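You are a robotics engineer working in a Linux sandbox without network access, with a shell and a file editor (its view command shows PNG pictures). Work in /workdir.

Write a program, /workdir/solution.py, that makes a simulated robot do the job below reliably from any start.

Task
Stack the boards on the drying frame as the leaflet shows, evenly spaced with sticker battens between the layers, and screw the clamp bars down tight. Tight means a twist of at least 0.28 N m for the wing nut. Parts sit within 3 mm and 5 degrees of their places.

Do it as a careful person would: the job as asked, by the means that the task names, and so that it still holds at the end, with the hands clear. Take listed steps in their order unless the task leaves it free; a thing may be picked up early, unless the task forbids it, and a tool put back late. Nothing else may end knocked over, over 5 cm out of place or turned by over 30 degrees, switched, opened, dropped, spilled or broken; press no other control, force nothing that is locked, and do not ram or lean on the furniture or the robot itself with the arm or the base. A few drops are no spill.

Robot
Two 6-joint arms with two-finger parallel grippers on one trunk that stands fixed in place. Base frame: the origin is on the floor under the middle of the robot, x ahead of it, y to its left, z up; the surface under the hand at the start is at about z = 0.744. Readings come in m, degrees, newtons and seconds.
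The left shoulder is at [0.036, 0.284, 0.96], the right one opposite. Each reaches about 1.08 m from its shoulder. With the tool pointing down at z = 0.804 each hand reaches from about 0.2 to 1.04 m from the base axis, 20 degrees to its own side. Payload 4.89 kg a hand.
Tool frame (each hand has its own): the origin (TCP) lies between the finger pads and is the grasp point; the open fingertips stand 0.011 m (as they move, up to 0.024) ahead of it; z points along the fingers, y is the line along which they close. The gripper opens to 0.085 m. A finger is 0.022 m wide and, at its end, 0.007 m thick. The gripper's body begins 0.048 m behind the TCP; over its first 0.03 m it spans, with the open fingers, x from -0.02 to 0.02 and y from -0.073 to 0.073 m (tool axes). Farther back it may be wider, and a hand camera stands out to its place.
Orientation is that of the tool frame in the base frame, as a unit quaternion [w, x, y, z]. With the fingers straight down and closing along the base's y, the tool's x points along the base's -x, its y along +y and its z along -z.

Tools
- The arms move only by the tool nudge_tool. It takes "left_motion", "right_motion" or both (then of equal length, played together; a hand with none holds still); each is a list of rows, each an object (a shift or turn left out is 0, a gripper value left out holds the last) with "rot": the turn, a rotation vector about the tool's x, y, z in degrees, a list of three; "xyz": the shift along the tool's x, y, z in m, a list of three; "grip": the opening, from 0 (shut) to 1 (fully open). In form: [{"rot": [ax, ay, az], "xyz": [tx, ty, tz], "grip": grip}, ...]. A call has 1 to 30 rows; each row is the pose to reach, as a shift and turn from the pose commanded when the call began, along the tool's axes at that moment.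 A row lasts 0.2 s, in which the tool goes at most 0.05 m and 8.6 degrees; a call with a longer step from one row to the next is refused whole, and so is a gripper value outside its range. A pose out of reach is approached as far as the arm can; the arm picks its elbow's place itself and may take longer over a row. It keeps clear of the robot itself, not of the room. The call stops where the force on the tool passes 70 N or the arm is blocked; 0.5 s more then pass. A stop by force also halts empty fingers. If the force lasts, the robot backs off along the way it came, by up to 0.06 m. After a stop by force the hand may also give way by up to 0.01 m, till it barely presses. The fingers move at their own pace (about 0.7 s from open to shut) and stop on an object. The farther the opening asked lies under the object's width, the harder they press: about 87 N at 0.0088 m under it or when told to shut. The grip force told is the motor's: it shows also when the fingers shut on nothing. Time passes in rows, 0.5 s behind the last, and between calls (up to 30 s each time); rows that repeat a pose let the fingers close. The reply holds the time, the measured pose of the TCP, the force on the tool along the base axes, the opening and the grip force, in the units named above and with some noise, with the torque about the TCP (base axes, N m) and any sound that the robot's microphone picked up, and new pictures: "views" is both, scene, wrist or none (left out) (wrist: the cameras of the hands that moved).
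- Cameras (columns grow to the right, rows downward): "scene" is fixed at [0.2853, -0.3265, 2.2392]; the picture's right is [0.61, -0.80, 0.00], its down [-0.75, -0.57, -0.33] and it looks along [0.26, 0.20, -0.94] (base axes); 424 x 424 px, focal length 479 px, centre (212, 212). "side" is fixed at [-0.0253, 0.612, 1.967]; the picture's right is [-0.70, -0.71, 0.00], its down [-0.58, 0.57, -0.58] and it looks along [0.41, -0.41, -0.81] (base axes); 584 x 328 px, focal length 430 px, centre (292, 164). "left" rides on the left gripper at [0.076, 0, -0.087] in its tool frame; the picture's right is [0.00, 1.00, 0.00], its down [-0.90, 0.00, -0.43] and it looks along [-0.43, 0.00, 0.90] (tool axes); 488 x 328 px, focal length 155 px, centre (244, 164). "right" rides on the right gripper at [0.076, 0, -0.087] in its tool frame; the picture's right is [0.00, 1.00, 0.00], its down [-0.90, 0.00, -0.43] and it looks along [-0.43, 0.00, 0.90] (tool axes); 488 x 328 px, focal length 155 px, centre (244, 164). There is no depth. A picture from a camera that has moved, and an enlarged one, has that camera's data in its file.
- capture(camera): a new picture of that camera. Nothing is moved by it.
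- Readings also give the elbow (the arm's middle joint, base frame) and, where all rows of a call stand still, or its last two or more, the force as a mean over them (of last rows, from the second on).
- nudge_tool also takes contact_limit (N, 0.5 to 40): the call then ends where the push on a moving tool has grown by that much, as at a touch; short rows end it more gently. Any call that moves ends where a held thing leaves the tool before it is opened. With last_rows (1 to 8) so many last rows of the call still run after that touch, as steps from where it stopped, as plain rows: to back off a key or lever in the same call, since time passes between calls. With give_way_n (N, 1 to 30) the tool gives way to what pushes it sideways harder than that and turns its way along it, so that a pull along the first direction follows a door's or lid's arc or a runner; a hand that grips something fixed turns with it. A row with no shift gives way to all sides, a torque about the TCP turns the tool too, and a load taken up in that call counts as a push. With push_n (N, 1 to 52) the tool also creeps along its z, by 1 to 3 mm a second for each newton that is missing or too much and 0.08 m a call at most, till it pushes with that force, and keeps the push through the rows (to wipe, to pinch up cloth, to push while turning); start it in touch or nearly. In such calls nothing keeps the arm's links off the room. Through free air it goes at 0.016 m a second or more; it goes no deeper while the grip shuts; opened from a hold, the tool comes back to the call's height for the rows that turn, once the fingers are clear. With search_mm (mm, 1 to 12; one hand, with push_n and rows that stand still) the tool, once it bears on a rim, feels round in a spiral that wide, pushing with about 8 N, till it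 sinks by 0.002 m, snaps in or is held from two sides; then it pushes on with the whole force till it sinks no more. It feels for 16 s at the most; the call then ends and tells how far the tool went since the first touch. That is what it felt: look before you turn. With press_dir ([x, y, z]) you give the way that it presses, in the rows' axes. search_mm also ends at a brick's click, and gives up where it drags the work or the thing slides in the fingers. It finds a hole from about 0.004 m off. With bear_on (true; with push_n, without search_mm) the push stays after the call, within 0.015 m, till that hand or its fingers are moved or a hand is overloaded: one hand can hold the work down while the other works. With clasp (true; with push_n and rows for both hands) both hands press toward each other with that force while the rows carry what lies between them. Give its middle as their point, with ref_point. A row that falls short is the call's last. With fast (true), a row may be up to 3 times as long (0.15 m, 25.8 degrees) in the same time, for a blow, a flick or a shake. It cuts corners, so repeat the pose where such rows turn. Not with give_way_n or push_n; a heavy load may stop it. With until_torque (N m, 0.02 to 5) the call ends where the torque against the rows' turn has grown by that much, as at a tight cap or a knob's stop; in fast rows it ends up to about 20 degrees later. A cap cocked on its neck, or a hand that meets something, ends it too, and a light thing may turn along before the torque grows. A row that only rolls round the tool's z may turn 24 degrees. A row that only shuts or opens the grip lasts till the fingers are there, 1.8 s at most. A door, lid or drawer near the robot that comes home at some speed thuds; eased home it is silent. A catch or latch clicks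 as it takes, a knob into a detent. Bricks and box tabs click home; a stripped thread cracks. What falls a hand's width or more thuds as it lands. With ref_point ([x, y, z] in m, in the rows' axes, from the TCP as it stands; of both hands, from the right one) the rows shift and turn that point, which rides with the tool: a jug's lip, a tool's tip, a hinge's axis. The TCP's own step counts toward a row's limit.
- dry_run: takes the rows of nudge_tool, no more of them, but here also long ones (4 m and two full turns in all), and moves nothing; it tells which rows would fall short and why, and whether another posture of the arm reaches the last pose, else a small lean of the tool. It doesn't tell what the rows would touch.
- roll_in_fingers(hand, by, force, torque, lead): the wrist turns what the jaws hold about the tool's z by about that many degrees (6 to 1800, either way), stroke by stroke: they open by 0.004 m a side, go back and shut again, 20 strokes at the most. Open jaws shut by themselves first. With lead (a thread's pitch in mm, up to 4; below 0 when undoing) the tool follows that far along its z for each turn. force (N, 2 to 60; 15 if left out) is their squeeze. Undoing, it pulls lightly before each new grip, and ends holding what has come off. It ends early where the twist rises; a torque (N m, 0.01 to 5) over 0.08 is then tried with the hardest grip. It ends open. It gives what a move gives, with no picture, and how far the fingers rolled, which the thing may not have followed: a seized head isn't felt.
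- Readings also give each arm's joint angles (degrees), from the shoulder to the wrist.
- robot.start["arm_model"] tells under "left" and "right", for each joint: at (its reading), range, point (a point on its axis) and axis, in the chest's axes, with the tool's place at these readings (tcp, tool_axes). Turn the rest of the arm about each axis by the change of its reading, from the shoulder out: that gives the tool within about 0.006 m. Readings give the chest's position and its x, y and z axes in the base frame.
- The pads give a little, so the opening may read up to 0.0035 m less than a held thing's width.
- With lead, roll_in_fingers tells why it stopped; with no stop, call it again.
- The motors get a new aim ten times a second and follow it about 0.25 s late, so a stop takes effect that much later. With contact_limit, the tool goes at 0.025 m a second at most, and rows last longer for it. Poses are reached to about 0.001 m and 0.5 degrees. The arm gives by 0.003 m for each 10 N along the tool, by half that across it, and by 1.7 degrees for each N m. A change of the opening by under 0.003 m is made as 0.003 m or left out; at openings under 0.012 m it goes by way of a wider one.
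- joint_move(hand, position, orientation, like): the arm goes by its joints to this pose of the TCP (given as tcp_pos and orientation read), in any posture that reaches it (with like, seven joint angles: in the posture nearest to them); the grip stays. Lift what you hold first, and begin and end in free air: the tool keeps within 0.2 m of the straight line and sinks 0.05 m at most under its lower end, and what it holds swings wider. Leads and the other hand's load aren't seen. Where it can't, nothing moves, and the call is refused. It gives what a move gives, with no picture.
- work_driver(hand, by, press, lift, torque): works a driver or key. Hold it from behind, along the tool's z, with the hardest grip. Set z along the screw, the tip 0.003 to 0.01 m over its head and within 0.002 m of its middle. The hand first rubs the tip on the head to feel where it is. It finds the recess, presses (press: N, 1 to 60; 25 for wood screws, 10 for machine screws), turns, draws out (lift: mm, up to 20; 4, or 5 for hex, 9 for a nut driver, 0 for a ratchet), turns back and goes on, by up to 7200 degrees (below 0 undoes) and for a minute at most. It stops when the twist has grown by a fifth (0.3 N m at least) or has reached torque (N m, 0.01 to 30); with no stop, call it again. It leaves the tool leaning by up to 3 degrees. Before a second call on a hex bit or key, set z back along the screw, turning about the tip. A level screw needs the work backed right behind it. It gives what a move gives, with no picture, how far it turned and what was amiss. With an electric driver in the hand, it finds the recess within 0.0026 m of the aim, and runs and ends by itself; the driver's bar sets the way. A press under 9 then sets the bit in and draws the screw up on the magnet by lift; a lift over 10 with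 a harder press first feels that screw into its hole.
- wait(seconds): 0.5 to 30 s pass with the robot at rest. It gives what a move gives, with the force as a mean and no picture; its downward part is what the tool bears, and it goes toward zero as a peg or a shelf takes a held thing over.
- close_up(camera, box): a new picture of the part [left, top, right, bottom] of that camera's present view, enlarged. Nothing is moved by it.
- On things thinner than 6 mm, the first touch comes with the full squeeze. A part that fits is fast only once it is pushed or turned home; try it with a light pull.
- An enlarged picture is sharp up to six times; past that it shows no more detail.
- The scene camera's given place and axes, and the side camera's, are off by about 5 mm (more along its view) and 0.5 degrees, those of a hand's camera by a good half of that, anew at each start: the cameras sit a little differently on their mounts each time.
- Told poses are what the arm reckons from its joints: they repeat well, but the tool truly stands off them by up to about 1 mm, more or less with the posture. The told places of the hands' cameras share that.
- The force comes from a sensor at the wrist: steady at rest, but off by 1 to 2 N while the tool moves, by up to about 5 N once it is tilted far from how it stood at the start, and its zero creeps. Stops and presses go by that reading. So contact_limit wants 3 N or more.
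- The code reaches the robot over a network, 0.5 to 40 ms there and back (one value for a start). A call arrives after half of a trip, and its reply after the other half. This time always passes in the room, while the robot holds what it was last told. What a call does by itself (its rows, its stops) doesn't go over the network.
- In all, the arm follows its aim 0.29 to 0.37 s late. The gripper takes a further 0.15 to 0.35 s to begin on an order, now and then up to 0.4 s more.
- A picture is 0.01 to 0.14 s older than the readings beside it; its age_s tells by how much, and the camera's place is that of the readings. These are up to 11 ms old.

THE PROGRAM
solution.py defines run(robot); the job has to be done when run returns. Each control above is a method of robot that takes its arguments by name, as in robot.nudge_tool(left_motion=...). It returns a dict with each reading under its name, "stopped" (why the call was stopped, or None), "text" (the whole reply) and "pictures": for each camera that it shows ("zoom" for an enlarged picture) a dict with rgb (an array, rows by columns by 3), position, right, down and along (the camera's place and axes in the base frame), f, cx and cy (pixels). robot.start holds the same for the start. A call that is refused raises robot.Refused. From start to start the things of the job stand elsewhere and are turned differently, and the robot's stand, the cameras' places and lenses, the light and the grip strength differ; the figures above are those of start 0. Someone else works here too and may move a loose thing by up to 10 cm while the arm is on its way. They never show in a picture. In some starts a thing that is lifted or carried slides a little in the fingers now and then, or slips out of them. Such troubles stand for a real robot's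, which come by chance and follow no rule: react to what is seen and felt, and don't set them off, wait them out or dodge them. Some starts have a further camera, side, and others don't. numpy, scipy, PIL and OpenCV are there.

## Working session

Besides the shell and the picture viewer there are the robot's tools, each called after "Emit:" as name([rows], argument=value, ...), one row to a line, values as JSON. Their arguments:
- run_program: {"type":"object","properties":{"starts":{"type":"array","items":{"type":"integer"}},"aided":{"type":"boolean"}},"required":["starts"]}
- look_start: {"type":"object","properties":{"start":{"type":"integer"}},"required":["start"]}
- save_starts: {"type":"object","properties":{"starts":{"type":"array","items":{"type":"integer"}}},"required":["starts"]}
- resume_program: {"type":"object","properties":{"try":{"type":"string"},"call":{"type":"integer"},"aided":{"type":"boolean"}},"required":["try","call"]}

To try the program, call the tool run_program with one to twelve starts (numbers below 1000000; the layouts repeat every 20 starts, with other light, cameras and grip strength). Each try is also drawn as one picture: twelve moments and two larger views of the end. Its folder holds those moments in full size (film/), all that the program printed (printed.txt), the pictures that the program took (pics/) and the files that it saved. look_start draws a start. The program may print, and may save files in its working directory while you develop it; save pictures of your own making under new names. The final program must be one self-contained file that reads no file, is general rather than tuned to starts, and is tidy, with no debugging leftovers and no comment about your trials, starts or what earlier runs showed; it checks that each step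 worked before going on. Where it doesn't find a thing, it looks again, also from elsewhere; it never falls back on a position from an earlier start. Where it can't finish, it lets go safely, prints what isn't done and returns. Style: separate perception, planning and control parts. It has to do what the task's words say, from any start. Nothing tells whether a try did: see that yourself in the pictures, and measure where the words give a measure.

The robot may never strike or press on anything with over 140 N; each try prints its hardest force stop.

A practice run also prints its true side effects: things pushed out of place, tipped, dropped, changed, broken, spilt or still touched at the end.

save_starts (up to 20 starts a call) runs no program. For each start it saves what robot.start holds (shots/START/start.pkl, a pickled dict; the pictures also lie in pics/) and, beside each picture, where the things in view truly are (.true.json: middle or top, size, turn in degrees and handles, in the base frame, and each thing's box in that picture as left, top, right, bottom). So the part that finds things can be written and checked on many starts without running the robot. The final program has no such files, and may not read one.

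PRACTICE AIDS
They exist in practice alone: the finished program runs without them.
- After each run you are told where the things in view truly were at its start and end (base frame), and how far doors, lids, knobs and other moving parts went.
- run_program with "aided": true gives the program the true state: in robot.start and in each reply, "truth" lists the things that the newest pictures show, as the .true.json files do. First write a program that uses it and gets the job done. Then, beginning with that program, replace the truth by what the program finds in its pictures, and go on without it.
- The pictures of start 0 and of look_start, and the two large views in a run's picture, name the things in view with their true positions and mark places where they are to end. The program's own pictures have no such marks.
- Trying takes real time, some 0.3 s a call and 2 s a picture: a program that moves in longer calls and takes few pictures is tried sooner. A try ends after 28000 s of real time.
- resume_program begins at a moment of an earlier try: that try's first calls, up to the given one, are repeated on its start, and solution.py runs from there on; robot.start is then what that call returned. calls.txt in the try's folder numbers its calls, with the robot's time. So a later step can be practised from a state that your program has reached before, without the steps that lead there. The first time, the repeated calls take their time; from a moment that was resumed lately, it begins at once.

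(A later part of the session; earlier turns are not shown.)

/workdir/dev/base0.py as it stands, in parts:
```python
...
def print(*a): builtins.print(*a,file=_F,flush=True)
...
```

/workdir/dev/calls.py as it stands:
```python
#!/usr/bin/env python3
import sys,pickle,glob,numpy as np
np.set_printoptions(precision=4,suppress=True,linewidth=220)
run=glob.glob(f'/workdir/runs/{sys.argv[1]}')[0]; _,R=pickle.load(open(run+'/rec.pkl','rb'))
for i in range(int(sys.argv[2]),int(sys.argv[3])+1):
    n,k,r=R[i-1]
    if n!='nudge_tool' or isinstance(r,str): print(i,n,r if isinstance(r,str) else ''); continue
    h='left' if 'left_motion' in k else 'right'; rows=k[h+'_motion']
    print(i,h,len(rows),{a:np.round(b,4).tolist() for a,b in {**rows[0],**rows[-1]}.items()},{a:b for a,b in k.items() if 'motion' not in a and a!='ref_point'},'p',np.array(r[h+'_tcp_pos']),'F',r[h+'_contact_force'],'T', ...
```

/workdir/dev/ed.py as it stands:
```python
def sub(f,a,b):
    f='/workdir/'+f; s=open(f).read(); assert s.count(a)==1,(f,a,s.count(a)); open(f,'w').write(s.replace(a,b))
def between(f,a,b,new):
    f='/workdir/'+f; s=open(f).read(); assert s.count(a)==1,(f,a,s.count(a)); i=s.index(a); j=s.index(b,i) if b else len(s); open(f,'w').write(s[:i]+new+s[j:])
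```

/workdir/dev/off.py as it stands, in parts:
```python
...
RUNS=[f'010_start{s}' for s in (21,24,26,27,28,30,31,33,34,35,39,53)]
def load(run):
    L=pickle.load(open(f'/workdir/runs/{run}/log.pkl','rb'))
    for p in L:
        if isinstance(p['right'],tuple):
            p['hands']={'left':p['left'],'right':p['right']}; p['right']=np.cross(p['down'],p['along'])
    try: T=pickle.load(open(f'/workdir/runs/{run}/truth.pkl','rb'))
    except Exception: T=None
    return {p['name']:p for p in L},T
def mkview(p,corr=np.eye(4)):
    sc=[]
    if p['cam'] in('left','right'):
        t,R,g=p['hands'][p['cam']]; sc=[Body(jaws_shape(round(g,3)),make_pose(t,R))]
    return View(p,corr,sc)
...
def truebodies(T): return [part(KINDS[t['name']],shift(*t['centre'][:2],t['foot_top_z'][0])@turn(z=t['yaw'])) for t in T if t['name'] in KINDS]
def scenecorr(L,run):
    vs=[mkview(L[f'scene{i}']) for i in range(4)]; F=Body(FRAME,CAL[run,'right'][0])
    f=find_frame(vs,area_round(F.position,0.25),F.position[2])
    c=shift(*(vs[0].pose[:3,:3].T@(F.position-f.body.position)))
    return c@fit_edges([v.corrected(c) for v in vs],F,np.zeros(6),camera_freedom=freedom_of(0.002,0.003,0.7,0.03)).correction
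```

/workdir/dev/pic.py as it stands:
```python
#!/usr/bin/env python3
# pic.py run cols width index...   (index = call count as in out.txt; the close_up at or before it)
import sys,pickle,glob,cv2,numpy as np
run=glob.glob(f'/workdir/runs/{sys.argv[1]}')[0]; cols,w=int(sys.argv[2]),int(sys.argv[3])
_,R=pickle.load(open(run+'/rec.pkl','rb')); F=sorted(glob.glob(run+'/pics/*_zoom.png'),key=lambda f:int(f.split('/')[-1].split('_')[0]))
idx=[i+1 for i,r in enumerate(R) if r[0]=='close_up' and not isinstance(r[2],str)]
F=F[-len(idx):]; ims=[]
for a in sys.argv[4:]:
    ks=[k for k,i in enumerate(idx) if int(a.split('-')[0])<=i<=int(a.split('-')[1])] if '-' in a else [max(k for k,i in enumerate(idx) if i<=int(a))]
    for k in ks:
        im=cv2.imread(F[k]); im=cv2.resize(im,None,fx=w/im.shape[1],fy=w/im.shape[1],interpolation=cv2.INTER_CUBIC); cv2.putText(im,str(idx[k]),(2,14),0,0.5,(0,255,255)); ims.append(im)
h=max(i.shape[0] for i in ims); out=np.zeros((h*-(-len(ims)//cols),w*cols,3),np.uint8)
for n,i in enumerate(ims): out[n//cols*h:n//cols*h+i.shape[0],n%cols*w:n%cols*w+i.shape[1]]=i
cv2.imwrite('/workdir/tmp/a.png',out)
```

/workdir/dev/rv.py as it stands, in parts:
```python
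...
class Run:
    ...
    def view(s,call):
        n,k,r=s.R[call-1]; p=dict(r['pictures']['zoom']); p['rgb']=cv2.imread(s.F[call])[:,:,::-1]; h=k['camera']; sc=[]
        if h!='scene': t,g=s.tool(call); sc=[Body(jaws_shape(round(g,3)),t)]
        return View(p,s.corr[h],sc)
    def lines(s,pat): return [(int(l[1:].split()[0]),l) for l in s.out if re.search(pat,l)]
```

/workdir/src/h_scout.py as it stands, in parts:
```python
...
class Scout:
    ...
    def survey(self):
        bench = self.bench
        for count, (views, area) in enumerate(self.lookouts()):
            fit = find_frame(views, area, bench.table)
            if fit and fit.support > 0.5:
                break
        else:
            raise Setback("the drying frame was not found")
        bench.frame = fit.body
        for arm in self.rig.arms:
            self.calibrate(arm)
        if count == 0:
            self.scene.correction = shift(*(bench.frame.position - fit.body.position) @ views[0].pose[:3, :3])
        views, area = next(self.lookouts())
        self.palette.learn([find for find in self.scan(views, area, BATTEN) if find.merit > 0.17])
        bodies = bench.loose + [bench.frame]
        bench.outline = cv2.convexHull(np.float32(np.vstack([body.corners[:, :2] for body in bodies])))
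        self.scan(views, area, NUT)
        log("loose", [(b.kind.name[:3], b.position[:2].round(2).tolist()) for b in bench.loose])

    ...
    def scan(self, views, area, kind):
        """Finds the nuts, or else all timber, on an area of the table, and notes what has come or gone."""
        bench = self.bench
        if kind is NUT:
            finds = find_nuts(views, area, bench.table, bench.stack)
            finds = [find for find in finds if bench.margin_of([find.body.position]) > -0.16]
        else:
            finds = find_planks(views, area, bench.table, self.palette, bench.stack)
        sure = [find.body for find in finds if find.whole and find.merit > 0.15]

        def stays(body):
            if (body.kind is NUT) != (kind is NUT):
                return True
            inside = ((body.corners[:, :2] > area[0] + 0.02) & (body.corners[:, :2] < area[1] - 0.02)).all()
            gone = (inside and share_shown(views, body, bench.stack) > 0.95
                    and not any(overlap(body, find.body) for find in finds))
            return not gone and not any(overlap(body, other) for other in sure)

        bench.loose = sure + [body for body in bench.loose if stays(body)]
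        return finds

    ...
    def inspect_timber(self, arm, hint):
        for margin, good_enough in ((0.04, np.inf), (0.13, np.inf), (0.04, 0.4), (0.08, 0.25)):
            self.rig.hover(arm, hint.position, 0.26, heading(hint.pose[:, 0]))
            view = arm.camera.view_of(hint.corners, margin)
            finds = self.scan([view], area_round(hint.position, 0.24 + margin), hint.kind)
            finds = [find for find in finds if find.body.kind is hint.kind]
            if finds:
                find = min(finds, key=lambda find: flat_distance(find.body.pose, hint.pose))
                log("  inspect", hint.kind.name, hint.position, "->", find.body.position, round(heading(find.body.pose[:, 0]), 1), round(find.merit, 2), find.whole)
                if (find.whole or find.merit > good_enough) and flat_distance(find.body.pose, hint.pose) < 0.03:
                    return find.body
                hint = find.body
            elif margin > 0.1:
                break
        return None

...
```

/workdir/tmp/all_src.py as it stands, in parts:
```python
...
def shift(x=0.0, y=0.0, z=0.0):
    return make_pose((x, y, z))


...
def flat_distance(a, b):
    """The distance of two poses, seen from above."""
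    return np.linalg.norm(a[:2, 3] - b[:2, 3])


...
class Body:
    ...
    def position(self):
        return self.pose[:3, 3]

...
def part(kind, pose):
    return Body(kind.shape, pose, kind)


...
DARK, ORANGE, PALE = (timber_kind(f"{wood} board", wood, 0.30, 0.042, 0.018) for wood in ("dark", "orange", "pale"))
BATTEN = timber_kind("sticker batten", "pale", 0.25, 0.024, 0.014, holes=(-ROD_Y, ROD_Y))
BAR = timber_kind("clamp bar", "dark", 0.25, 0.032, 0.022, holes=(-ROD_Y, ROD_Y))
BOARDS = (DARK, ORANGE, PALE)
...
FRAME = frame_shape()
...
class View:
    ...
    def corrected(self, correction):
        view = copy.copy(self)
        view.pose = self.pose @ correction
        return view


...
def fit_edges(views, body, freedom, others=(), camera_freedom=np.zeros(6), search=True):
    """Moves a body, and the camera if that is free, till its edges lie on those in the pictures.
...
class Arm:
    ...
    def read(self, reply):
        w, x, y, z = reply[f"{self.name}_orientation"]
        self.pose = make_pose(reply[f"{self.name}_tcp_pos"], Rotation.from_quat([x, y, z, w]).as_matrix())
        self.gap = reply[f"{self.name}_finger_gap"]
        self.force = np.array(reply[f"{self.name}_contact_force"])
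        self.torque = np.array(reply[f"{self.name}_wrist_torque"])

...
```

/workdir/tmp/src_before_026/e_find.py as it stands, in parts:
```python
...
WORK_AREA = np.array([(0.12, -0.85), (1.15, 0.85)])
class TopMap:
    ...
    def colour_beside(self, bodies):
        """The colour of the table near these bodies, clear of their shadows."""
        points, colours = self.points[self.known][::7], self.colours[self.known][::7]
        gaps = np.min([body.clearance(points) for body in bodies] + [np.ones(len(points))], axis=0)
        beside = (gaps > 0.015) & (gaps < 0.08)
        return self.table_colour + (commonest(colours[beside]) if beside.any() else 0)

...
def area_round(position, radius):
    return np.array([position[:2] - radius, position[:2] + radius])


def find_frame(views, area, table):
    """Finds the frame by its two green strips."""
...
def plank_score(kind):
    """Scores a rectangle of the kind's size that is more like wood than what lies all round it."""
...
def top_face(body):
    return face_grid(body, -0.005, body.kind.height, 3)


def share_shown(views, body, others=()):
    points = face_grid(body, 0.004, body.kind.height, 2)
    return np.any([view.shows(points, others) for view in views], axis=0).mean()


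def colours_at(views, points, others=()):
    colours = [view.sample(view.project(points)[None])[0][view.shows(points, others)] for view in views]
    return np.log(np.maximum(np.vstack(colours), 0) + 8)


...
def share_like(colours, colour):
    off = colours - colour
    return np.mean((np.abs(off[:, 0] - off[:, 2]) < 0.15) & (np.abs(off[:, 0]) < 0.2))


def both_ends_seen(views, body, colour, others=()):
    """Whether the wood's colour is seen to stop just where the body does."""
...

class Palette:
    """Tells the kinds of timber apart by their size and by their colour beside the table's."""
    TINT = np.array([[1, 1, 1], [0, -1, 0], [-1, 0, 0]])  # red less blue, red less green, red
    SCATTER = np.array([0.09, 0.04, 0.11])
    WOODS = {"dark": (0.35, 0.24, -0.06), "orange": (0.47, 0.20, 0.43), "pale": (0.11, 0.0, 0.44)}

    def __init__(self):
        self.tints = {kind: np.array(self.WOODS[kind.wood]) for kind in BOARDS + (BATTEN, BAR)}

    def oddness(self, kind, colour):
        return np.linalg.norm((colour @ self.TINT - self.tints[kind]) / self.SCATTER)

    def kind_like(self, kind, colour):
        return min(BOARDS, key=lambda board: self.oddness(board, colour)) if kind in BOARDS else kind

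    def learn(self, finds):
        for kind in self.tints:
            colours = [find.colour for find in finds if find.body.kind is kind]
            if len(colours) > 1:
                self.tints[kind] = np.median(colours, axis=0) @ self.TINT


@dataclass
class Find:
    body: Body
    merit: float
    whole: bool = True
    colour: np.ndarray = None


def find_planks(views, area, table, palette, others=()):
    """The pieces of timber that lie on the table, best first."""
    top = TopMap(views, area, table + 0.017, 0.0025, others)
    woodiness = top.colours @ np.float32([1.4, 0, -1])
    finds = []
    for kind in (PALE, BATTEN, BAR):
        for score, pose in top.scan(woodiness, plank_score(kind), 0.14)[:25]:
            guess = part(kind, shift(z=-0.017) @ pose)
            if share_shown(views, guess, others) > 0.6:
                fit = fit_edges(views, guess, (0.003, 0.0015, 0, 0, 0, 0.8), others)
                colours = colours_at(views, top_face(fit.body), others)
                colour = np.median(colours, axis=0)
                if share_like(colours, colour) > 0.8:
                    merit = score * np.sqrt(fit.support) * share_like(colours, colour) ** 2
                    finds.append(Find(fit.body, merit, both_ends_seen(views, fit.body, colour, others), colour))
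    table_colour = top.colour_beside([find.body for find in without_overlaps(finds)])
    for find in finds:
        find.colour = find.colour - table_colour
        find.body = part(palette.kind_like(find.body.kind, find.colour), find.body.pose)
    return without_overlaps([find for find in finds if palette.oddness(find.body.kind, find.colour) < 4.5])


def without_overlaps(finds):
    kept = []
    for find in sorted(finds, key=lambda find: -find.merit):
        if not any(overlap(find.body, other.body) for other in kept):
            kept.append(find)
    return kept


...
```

View /workdir/tmp/a.png

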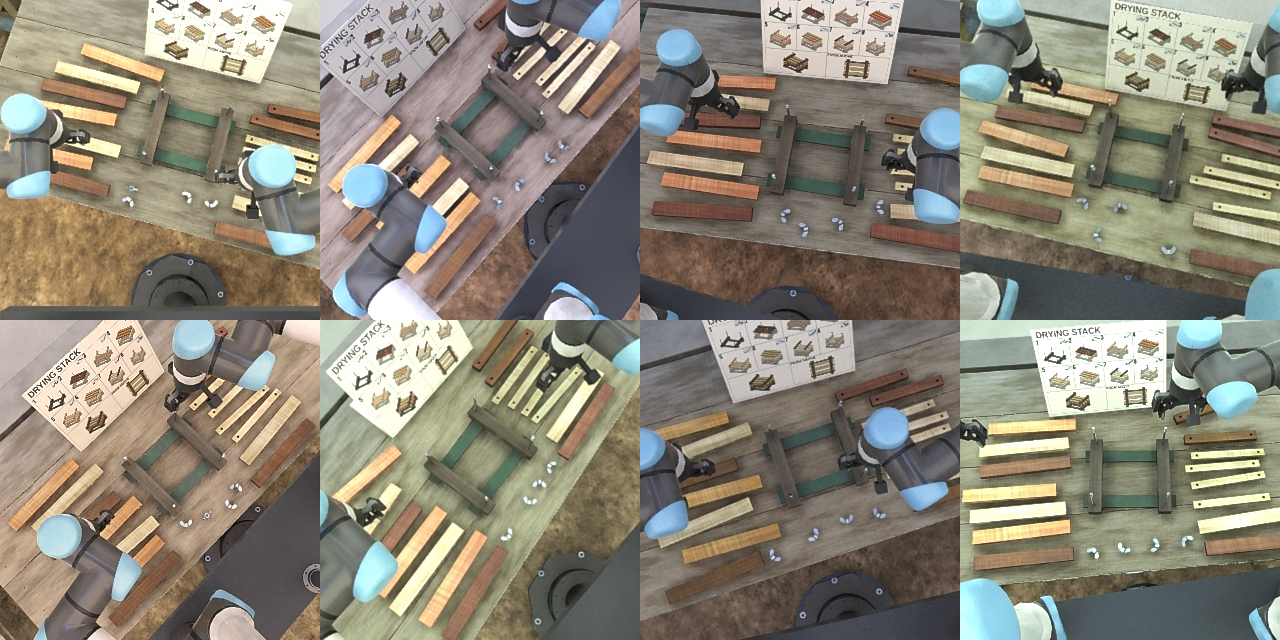

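```bash
cd /workdir && cat > tmp/e.py <<'EOF'
exec(open('/workdir/dev/ed.py').read())
between('src/e_find.py','class Palette:','@dataclass\nclass Find','''class Palette:
    """Tells the kinds of timber apart by their size and by their tint: their colour beside the table's."""
    TINT = np.array([[1, 1, 1], [0, -1, 0], [-1, 0, 0]])  # red less blue, red less green, red
    SCATTER = np.array([0.09, 0.04, 0.11])
    WOODS = {"dark": (0.35, 0.23, -0.06), "orange": (0.43, 0.19, 0.42), "pale": (0.11, 0.0, 0.42)}

    def __init__(self):
        self.tints = {kind: np.array(self.WOODS[kind.wood]) for kind in BOARDS + (BATTEN, BAR)}

    def oddness(self, kind, tint):
        return np.linalg.norm((tint - self.tints[kind]) / self.SCATTER, axis=-1)

    def kind_like(self, kind, tint):
        return min(BOARDS, key=lambda board: self.oddness(board, tint)) if kind in BOARDS else kind

    def learn(self, finds):
        """Shifts all tints together till they suit the finds, and then takes each kind's from its own finds."""
        def misfit(offset):
            return sum(min(self.oddness(self.kind_like(find.body.kind, find.tint - offset), find.tint - offset), 4)
                       for find in finds)

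        offset = min((find.tint - tint for find in finds for tint in self.tints.values()), key=misfit, default=0)
        kinds = [self.kind_like(find.body.kind, find.tint - offset) for find in finds]
        for kind, tint in self.tints.items():
            own = [find.tint for find, like in zip(finds, kinds) if like is kind]
            self.tints[kind] = np.median(own + [tint + offset], axis=0)


''')
sub('src/e_find.py',"    colour: np.ndarray = None","    tint: np.ndarray = None")
between('src/e_find.py',"    woodiness = top.colours","def without_overlaps",'''    lightness, redness = (top.colours @ np.float32(weights) for weights in ((1.6, 0, -1), (1.9, -1.3, -0.5)))
    finds = []
    for kind, feature in ((PALE, lightness), (BATTEN, lightness), (DARK, redness), (BAR, redness)):
        for score, pose in top.scan(feature, plank_score(kind), 0.14)[:20]:
            guess = part(kind, shift(z=-0.017) @ pose)
            if share_shown(views, guess, others) > 0.6:
                fit = fit_edges(views, guess, (0.003, 0.0015, 0, 0, 0, 0.8), others)
                colours = colours_at(views, top_face(fit.body), others)
                colour = np.median(colours, axis=0)
                if share_like(colours, colour) > 0.8:
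                    merit = score * np.sqrt(fit.support) * share_like(colours, colour) ** 2
                    whole = both_ends_seen(views, fit.body, colour, others)
                    finds.append(Find(fit.body, merit, whole, colour @ Palette.TINT))
    table_tint = top.colour_beside([find.body for find in without_overlaps(finds)]) @ Palette.TINT
    for find in finds:
        find.tint = find.tint - table_tint
        find.body = part(palette.kind_like(find.body.kind, find.tint), find.body.pose)
    return without_overlaps([find for find in finds if palette.oddness(find.body.kind, find.tint) < 4.5])


''')
sub('src/h_scout.py',"""        self.palette.learn([find for find in self.scan(views, area, BATTEN) if find.merit > 0.17])
""","""        finds = find_planks(views, area, bench.table, self.palette, bench.stack)
        self.palette.learn([find for find in finds if find.merit > 0.17])
        self.scan(views, area, BATTEN)
""")
EOF
python3 tmp/e.py; cat > dev/t15.py <<'EOF'
exec(open('/workdir/dev/rv.py').read())
import json,os
from multiprocessing import Pool
def layout(n):
    T={}
    for s in range(n%20,120,20):
        for f in glob.glob(f'/workdir/shots/{s}/pics/*.true.json'):
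            for t in json.load(open(f))['things']: T[t['name'],round(t['centre'][0],2),round(t['centre'][1],2)]=t
    return truebodies(T.values())
def judge(F,B):
    good=[];bad=[]
    for f in F:
        b=min(B,key=lambda b:flat_distance(b.pose,f.body.pose))
        (good if flat_distance(b.pose,f.body.pose)<0.028 and b.kind is f.body.kind else bad).append(f)
    return good,bad
def one(name):
    n=int(name.split('start')[1]); B=layout(n)
    if name.startswith('010'):
        L,T=load(name); c=scenecorr(L,name); vs=[mkview(L[f'scene{i}'],c) for i in range(4)]; fr=Body(FRAME,CAL[name,'right'][0]); r=None
    else:
        r=Run(name); fr=r.frame; vs=[r.view(i) for i in (37,38,39,40)]; f=find_frame(vs,area_round(fr.position,0.25),r.table); c=shift(*(fr.position-f.body.position)@vs[0].pose[:3,:3]); vs=[v.corrected(c) for v in vs]
    P=Palette(); tab=fr.position[2]
    P.learn([f for f in find_planks(vs,WORK_AREA,tab,P,[fr]) if f.merit>0.17])
    good,bad=judge(find_planks(vs,WORK_AREA,tab,P,[fr]),B)
    s=f"{name} good {len(good)} whole {sum(f.whole for f in good)} min {min(f.merit for f in good):.2f} odd {max(P.oddness(f.body.kind,f.tint) for f in good):.1f} bad {[(f.body.kind.name[:3],round(float(f.merit),2),int(f.whole)) for f in bad if f.merit>0.12]}"
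    if r:
        G=[];BB=[]
        for c,l in r.lines('inspect ')[:12]:
            v=r.view(c); h=np.array(re.findall(r'\[([-\d\. e]+)\]',l)[0].split(),float)
            g,b=judge([f for f in find_planks([v],area_round(h,0.28),tab,P,[fr]) if flat_distance(f.body.pose,fr.pose)>0.25],B); G+=g; BB+=[(c,f.body.kind.name[:3],round(float(f.merit),2)) for f in b if f.whole]
        s+=f" | hand {len(G)} min {np.percentile([f.merit for f in G if f.whole],5):.2f} odd {max(P.oddness(f.body.kind,f.tint) for f in G):.1f} {BB}"
    return s
if __name__=='__main__':
    N=RUNS+[os.path.basename(d) for d in sorted(glob.glob('/workdir/runs/02[356]_*'))]
    with Pool(4) as P:
        for s in P.imap(one,N): print(s)
EOF
OMP_NUM_THREADS=1 python3 dev/t15.py 2>&1 | tail -26 | cut -c1-200
```

```text
010_start35 good 15 whole 15 min 0.35 odd 1.0 bad []
010_start39 good 15 whole 15 min 0.32 odd 1.0 bad []
010_start53 good 15 whole 15 min 0.32 odd 0.8 bad [('cla', 0.13, 0)]
023_start0 good 15 whole 15 min 0.31 odd 0.7 bad [] | hand 45 min 0.34 odd 1.4 []
multiprocessing.pool.RemoteTraceback: 
"""
Traceback (most recent call last):
  File "/workdir/dev/t15.py", line 21, in one
    r=Run(name); fr=r.frame; vs=[r.view(i) for i in (37,38,39,40)]; f=find_frame(vs,area_round(fr.position,0.25),r.table); c=shift(*(fr.position-f.body.position)@vs[0].pose[:3,:3]); vs=[v.corrected(c)
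                                 ~~~~~~^^^
  File "<string>", line 22, in view
KeyError: 'zoom'
"""

The above exception was the direct cause of the following exception:

Traceback (most recent call last):
  File "/workdir/dev/t15.py", line 36, in <module>
    for s in P.imap(one,N): print(s)
             ~~~~~~^^^^^^^
KeyError: 'zoom'
```

```bash
cd /workdir && sed -i "s/vs=\[r.view(i) for i in (37,38,39,40)\]/vs=[r.view(i) for i in [c for c in r.F if r.R[c-1][1]['camera']=='scene'][4:8]]/" dev/t15.py && OMP_NUM_THREADS=1 python3 dev/t15.py 2>&1 | tail -26 | cut -c4-150; dev/L 026_start109 68 84 140; python3 dev/calls.py 026_start109 72 73 | cut -c1-230;  dev/L 026_start107 498 521 150
```

```text
_start21 good 14 whole 14 min 0.36 odd 0.6 bad []
_start24 good 15 whole 15 min 0.31 odd 0.5 bad []
_start26 good 14 whole 14 min 0.34 odd 1.0 bad []
_start27 good 15 whole 15 min 0.26 odd 0.5 bad []
_start28 good 14 whole 13 min 0.23 odd 1.1 bad []
_start30 good 15 whole 14 min 0.28 odd 0.9 bad []
_start31 good 15 whole 14 min 0.34 odd 0.5 bad []
_start33 good 15 whole 15 min 0.41 odd 0.7 bad [('sti', 0.13, 1)]
_start34 good 15 whole 15 min 0.38 odd 0.5 bad []
_start35 good 15 whole 15 min 0.35 odd 1.0 bad []
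_start39 good 15 whole 15 min 0.32 odd 1.0 bad []
_start53 good 15 whole 15 min 0.32 odd 0.8 bad [('cla', 0.13, 0)]
_start0 good 15 whole 15 min 0.31 odd 0.7 bad [] | hand 45 min 0.34 odd 1.4 []
_start1 good 13 whole 13 min 0.33 odd 0.7 bad [('cla', 0.15, 0)] | hand 15 min 0.44 odd 1.4 []
_start4 good 15 whole 15 min 0.32 odd 0.5 bad [] | hand 41 min 0.30 odd 0.9 []
_start5 good 15 whole 15 min 0.33 odd 1.0 bad [] | hand 50 min 0.33 odd 1.6 [(103, 'dar', 0.39)]
_start14 good 15 whole 15 min 0.47 odd 0.6 bad [] | hand 39 min 0.46 odd 1.3 [(184, 'sti', 0.5), (277, 'sti', 0.53), (345, 'ora', 0.89)]
_start7 good 15 whole 15 min 0.39 odd 0.6 bad [('sti', 0.21, 1)] | hand 49 min 0.34 odd 0.9 [(50, 'dar', 0.38), (52, 'dar', 0.39)]
_start8 good 13 whole 13 min 0.26 odd 0.5 bad [('pal', 0.17, 0), ('cla', 0.15, 0)] | hand 53 min 0.30 odd 1.0 []
_start9 good 15 whole 15 min 0.41 odd 0.7 bad [] | hand 57 min 0.35 odd 1.6 [(110, 'dar', 0.5)]
_start107 good 15 whole 15 min 0.45 odd 0.6 bad [] | hand 46 min 0.32 odd 0.9 []
_start109 good 14 whole 12 min 0.25 odd 0.9 bad [] | hand 34 min 0.29 odd 2.3 []
_start114 good 15 whole 15 min 0.30 odd 0.5 bad [] | hand 49 min 0.32 odd 1.1 [(129, 'sti', 0.4)]
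_start119 good 15 whole 15 min 0.33 odd 1.9 bad [('cla', 0.13, 0)] | hand 45 min 0.30 odd 1.9 []
[68 133s] inspect dark board [0.742 0.2529 0.7473] -> [0.7405 0.2532 0.7473] 86.4 0.41 True
[69 133s] grasp 0.01 left [0.05 0. 0.0282] [ 0. -0. -1.] 0.056 room 0.025 roll 95
[71 138s] still there 1.0 1.0 [-0.3 0.1 0. ]mm [ 0. 0. -0.03]deg
[72 141s] ~ stopped in row 13 (left hand): touch
[73 142s] ~ stopped in row 2 (left hand): touch
[73 142s] SETBACK the fingers met something beside the dark board [0.7443 0.3029 0.7786]
[73 142s] SLOT 1 dark board
[76 146s] inspect dark board [0.7405 0.2532 0.7473] -> [0.7404 0.253 0.7473] 86.4 0.41 True
[77 146s] grasp 0.61 left [-0.05 0. 0.0282] [-0. 0. -1.] 0.056 room 0.025 roll -93
[80 156s] still there 1.0 1.0 [ 0.1 -0.1 0. ]mm [0. 0. 0.02]deg
[81 159s] ~ stopped in row 13 (left hand): touch
[82 160s] ~ stopped in row 2 (left hand): touch
[82 160s] SETBACK the fingers met something beside the dark board [0.7374 0.2027 0.7787]
[82 160s] SLOT 1 dark board
72 left 13 {'xyz': [-0.0, 0.0007, 0.0403], 'rot': [0.0157, -0.0167, -0.0359]} {'contact_limit': 5.0} p [0.7442 0.303  0.7786] F [-0.2, 0.5, 0.7] T [-0.08, 0.07, 0.0] gap 0.0564 0.9 stopped in row 13 (left hand):
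73 left 2 {'xyz': [0.0, 0.0, 0.0031], 'rot': [0.0, 0.0, 0.0]} {'contact_limit': 5.0} p [0.7443 0.3029 0.7786] F [-0.2, 0.0, 0.5] T [-0.01, 0.04, 0.0] gap 0.0564 0.1 stopped in row 2 (left hand): 
[505 884s] rolls [(0.85, 0.56), (0.9, 0.58), (0.88, 0.46), (0.97, 0.93), (0.8, 0.52)]
[505 884s] nut [0.7] False [0.4886 0.198 0.7401] 0.97 [ 0. -0.3 -0.3]mm [ 0.83 -0.15 20. ]deg
[506 884s] grasp 8.87 left [-0.0105 0.0038 0.0153] [ 0. -0. -1.] 0.0548 room 0.025 roll 94
[508 890s] still there 0.98 0.96 [ 1. -0.6 -0.8]mm [0. 0. 0.]deg
[509 893s] ~ stopped in row 11 (left hand): touch
[510 894s] ~ stopped in row 3 (left hand): touch
[510 894s] SETBACK the fingers met something beside the wing nut [0.493 0.2126 0.7607]
[510 894s] SLOT 15 wing nut
[516 906s] rolls [(0.79, 0.48), (0.83, 0.56), (0.79, 0.37), (0.96, 0.93), (0.85, 0.41)]
[516 906s] nut [0.64] False [0.4886 0.198 0.7401] 0.96 [ 0. -0.3 -0.2]mm [ 0.38 -0.07 20. ]deg
[517 906s] grasp 10.89 left [-0.0105 0.0038 0.0153] [ 0. -0. -1.] 0.0548 room 0.025 roll 94
[519 912s] still there 0.96 0.95 [ 1.1 -0.2 -0.6]mm [0. 0. 0.]deg
[520 915s] ~ stopped in row 11 (left hand): touch
[521 916s] ~ stopped in row 3 (left hand): touch
[521 916s] SETBACK the fingers met something beside the wing nut [0.4924 0.2124 0.7603]
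[521 916s] SLOT 15 wing nut
```

```bash
cd /workdir && sed -i 's/find.whole and find.merit > 0.15/find.whole and find.merit > 0.2/; s/if find.merit > 0.17\]/if find.merit > 0.22]/; s/(0.04, 0.4), (0.08, 0.25)/(0.04, 0.45), (0.08, 0.28)/' src/h_scout.py; grep -a "loose" runs/026_start107/out.txt | cut -c1-130; python3 dev/pic.py 026_start107 3 420 502 503 508; cp tmp/a.png tmp/b.png; python3 dev/pic.py 026_start114 3 420 159 276 274; python3 -c "
import cv2,numpy as np; cv2.imwrite('/workdir/tmp/a.png',np.vstack([cv2.imread('/workdir/tmp/b.png'),cv2.imread('/workdir/tmp/a.png')]))"; dev/L 026_start114 155 170 130 | grep "grasp\|load";  dev/L 026_start114 270 290 130 | grep "grasp\|load"
```

```text
[40 83s] loose [('win', [0.47, -0.04]), ('win', [0.47, 0.03]), ('win', [0.51, 0.09]), ('win', [0.39, -0.12]), ('ora', [0.69, 0.3])
[157 276s] grasp 9.59 right [0.025 0.0038 0.0289] [ 0.1563 -0.0073 -0.9877] 0.038 room -0.0031 roll 94
[167 291s] grasp 9.59 right [0.025 0.0054 0.03 ] [ 0.2247 -0.0105 -0.9744] 0.038 room -0.0011 roll 94
[274 470s] grasp 6.7 right [-0.025 0.0021 0.0277] [ 0.087 -0.0054 -0.9962] 0.038 room -0.0022 roll -95
[283 484s] grasp 6.77 right [-0.045 0.0021 0.0277] [ 0.087 -0.0054 -0.9962] 0.038 room -0.0017 roll -98
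[289 496s] load 1.0 1.0 [ 0.6 -0.4 -0.4]mm [ 0.04 -0.19 0.08]deg gap 0.0244
```

View /workdir/tmp/a.png

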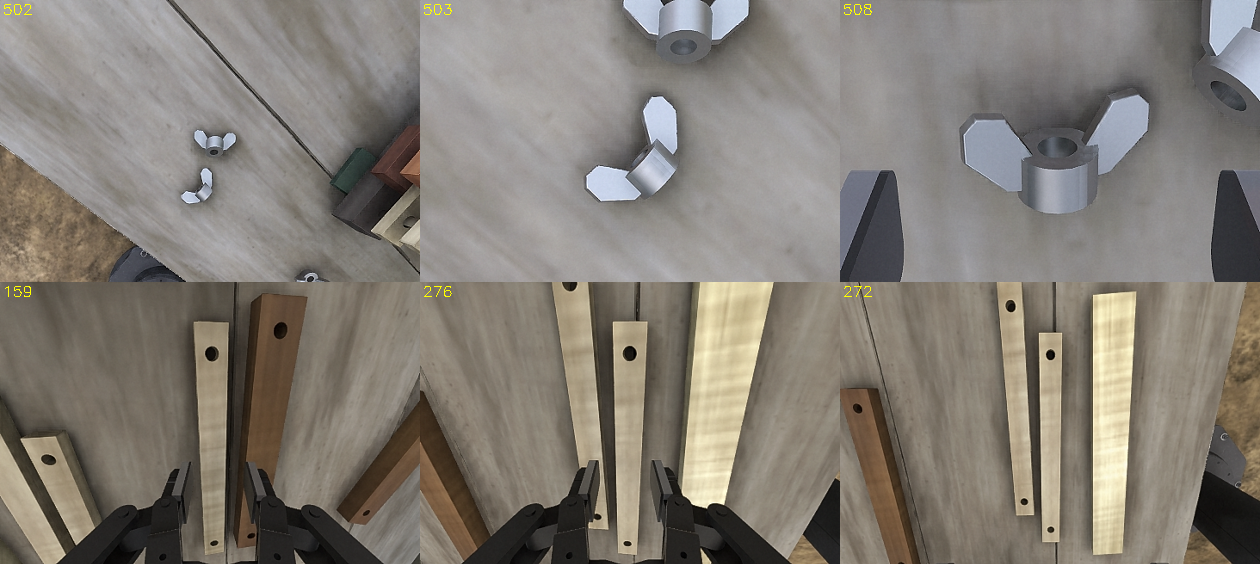

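```bash
cd /workdir && SKIP="would\|RESULT\|touch\|rolls\|stroke\|still\|frame" dev/L 026_start107 455 690 125 | grep -v "load [01]\.[09]" | head -50
```

```text
[458 782s] nut [0.84, 0.63, 0.63] False [ 0.468 -0.0378 0.7401] 1.0 [ 0. -0.1 -0. ]mm [-0.43 -0. 0. ]deg
[459 782s] grasp 8.17 right [-0.0177 0. 0.0213] [-0.1 0.3271 -0.9397] 0.0562 room 0.0021 roll -89
[468 794s] put down [0.4976 0.2024 0.731 ] [ 0.3789 -0.6814 -0.6261] -49
[472 803s] down -0.0003 [-0.9 -1.3 -0.3]
[479 822s] nut [0.62] True [0.5098 0.0923 0.731 ] 0.93 [ 0. -0.1 0. ]mm [0. 0. 0.11]deg
[481 828s] grasp 9.45 right [0.0046 0. 0.0288] [ 0.3239 -0.1098 -0.9397] 0.0562 room 0.0106 roll 61
[491 850s] put down [0.5103 0.2126 0.731 ] [ 0.3419 -0.0083 -0.9397] 49
[496 858s] down 0.0119 [-0.5 -0.8 -1.1]
[505 884s] nut [0.7] False [0.4886 0.198 0.7401] 0.97 [ 0. -0.3 -0.3]mm [ 0.83 -0.15 20. ]deg
[506 884s] grasp 8.87 left [-0.0105 0.0038 0.0153] [ 0. -0. -1.] 0.0548 room 0.025 roll 94
[510 894s] SETBACK the fingers met something beside the wing nut [0.493 0.2126 0.7607]
[510 894s] SLOT 15 wing nut
[516 906s] nut [0.64] False [0.4886 0.198 0.7401] 0.96 [ 0. -0.3 -0.2]mm [ 0.38 -0.07 20. ]deg
[517 906s] grasp 10.89 left [-0.0105 0.0038 0.0153] [ 0. -0. -1.] 0.0548 room 0.025 roll 94
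[521 916s] SETBACK the fingers met something beside the wing nut [0.4924 0.2124 0.7603]
[521 916s] SLOT 15 wing nut
[527 932s] nut [0.73] True [0.4658 0.0317 0.731 ] 0.99 [ 0. -0.1 0. ]mm [0. 0. 0.04]deg
[528 932s] grasp 0.12 right [0. 0. 0.0302] [-0. 0. -1.] 0.0562 room 0.0044 roll 12
[539 952s] rod 0.94 [-0.6 0.8 0. ]mm [0. 0. 0.]deg
[543 958s] on rod [-0.2 0.6 1.1] [ 0.2 -0.1 3.7]mm [-0.14 -0.22 -0.14]deg
[544 958s] tilt [0.6504 0.1044]
[545 965s] started [2.7 0.6 4.1] [-0.07 -0.22 0.06] [ 0.7661 -0.1758 0.9173]
[546 967s] pulled [ 3.7 1.2 -3.2] [-0.06 -0.33 0.05] [ 0.7661 -0.1758 0.9174]
[582 1041s] SLOT 16 wing nut
[586 1047s] nut [0.68] True [ 0.3905 -0.117 0.731 ] 0.98 [ 0. -0.1 0. ]mm [0. 0. 0.06]deg
[587 1047s] grasp 0.23 right [0. 0. 0.0302] [-0. 0. -1.] 0.0562 room 0.025 roll 2
[598 1066s] rod 0.9 [ 0.5 -0.3 0. ]mm [0. 0. 0.]deg
[602 1073s] on rod [-0.3 0.5 0.7] [-0. -0.1 3.9]mm [-0.37 -0.32 0.11]deg
[603 1073s] tilt [ 0.9771 -0.3574]
[604 1079s] started [ 2.6 -1.8 2.8] [-0.12 -0.07 0.03] [ 0.5562 -0.1743 0.917 ]
[605 1081s] pulled [ 3.1 -0.6 -6.2] [-0.13 -0.22 -0.01] [ 0.5559 -0.1741 0.917 ]
[635 1143s] SLOT 17 wing nut
[642 1162s] nut [0.69] False [0.4891 0.1978 0.7401] 0.96 [ 0. -0.1 -0.2]mm [ 0.59 -0.1 20. ]deg
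[643 1162s] grasp 11.21 left [-0.0105 0.0038 0.0153] [-0. 0. -1.] 0.0548 room 0.025 roll -86
[647 1170s] SETBACK the fingers met something beside the wing nut [0.4934 0.2124 0.7607]
[647 1170s] SLOT 17 wing nut
[658 1190s] nut [0.7] False [0.489 0.1979 0.7401] 0.98 [ 0. -0.2 -0.3]mm [-0.07 0.01 20. ]deg
[678 1240s] nut [0.71] False [0.4892 0.1977 0.7401] 0.97 [ 0. 0.1 -0.3]mm [ 0.74 -0.13 20. ]deg
[685 1252s] nut [0.7] False [0.4889 0.1978 0.7401] 0.98 [ 0. -0.1 -0.3]mm [ 0.62 -0.11 20. ]deg
[687 1256s] GIVEUP no wing nut was found that the fingers can get at
[688 1263s] END real 898 cpu 66
```

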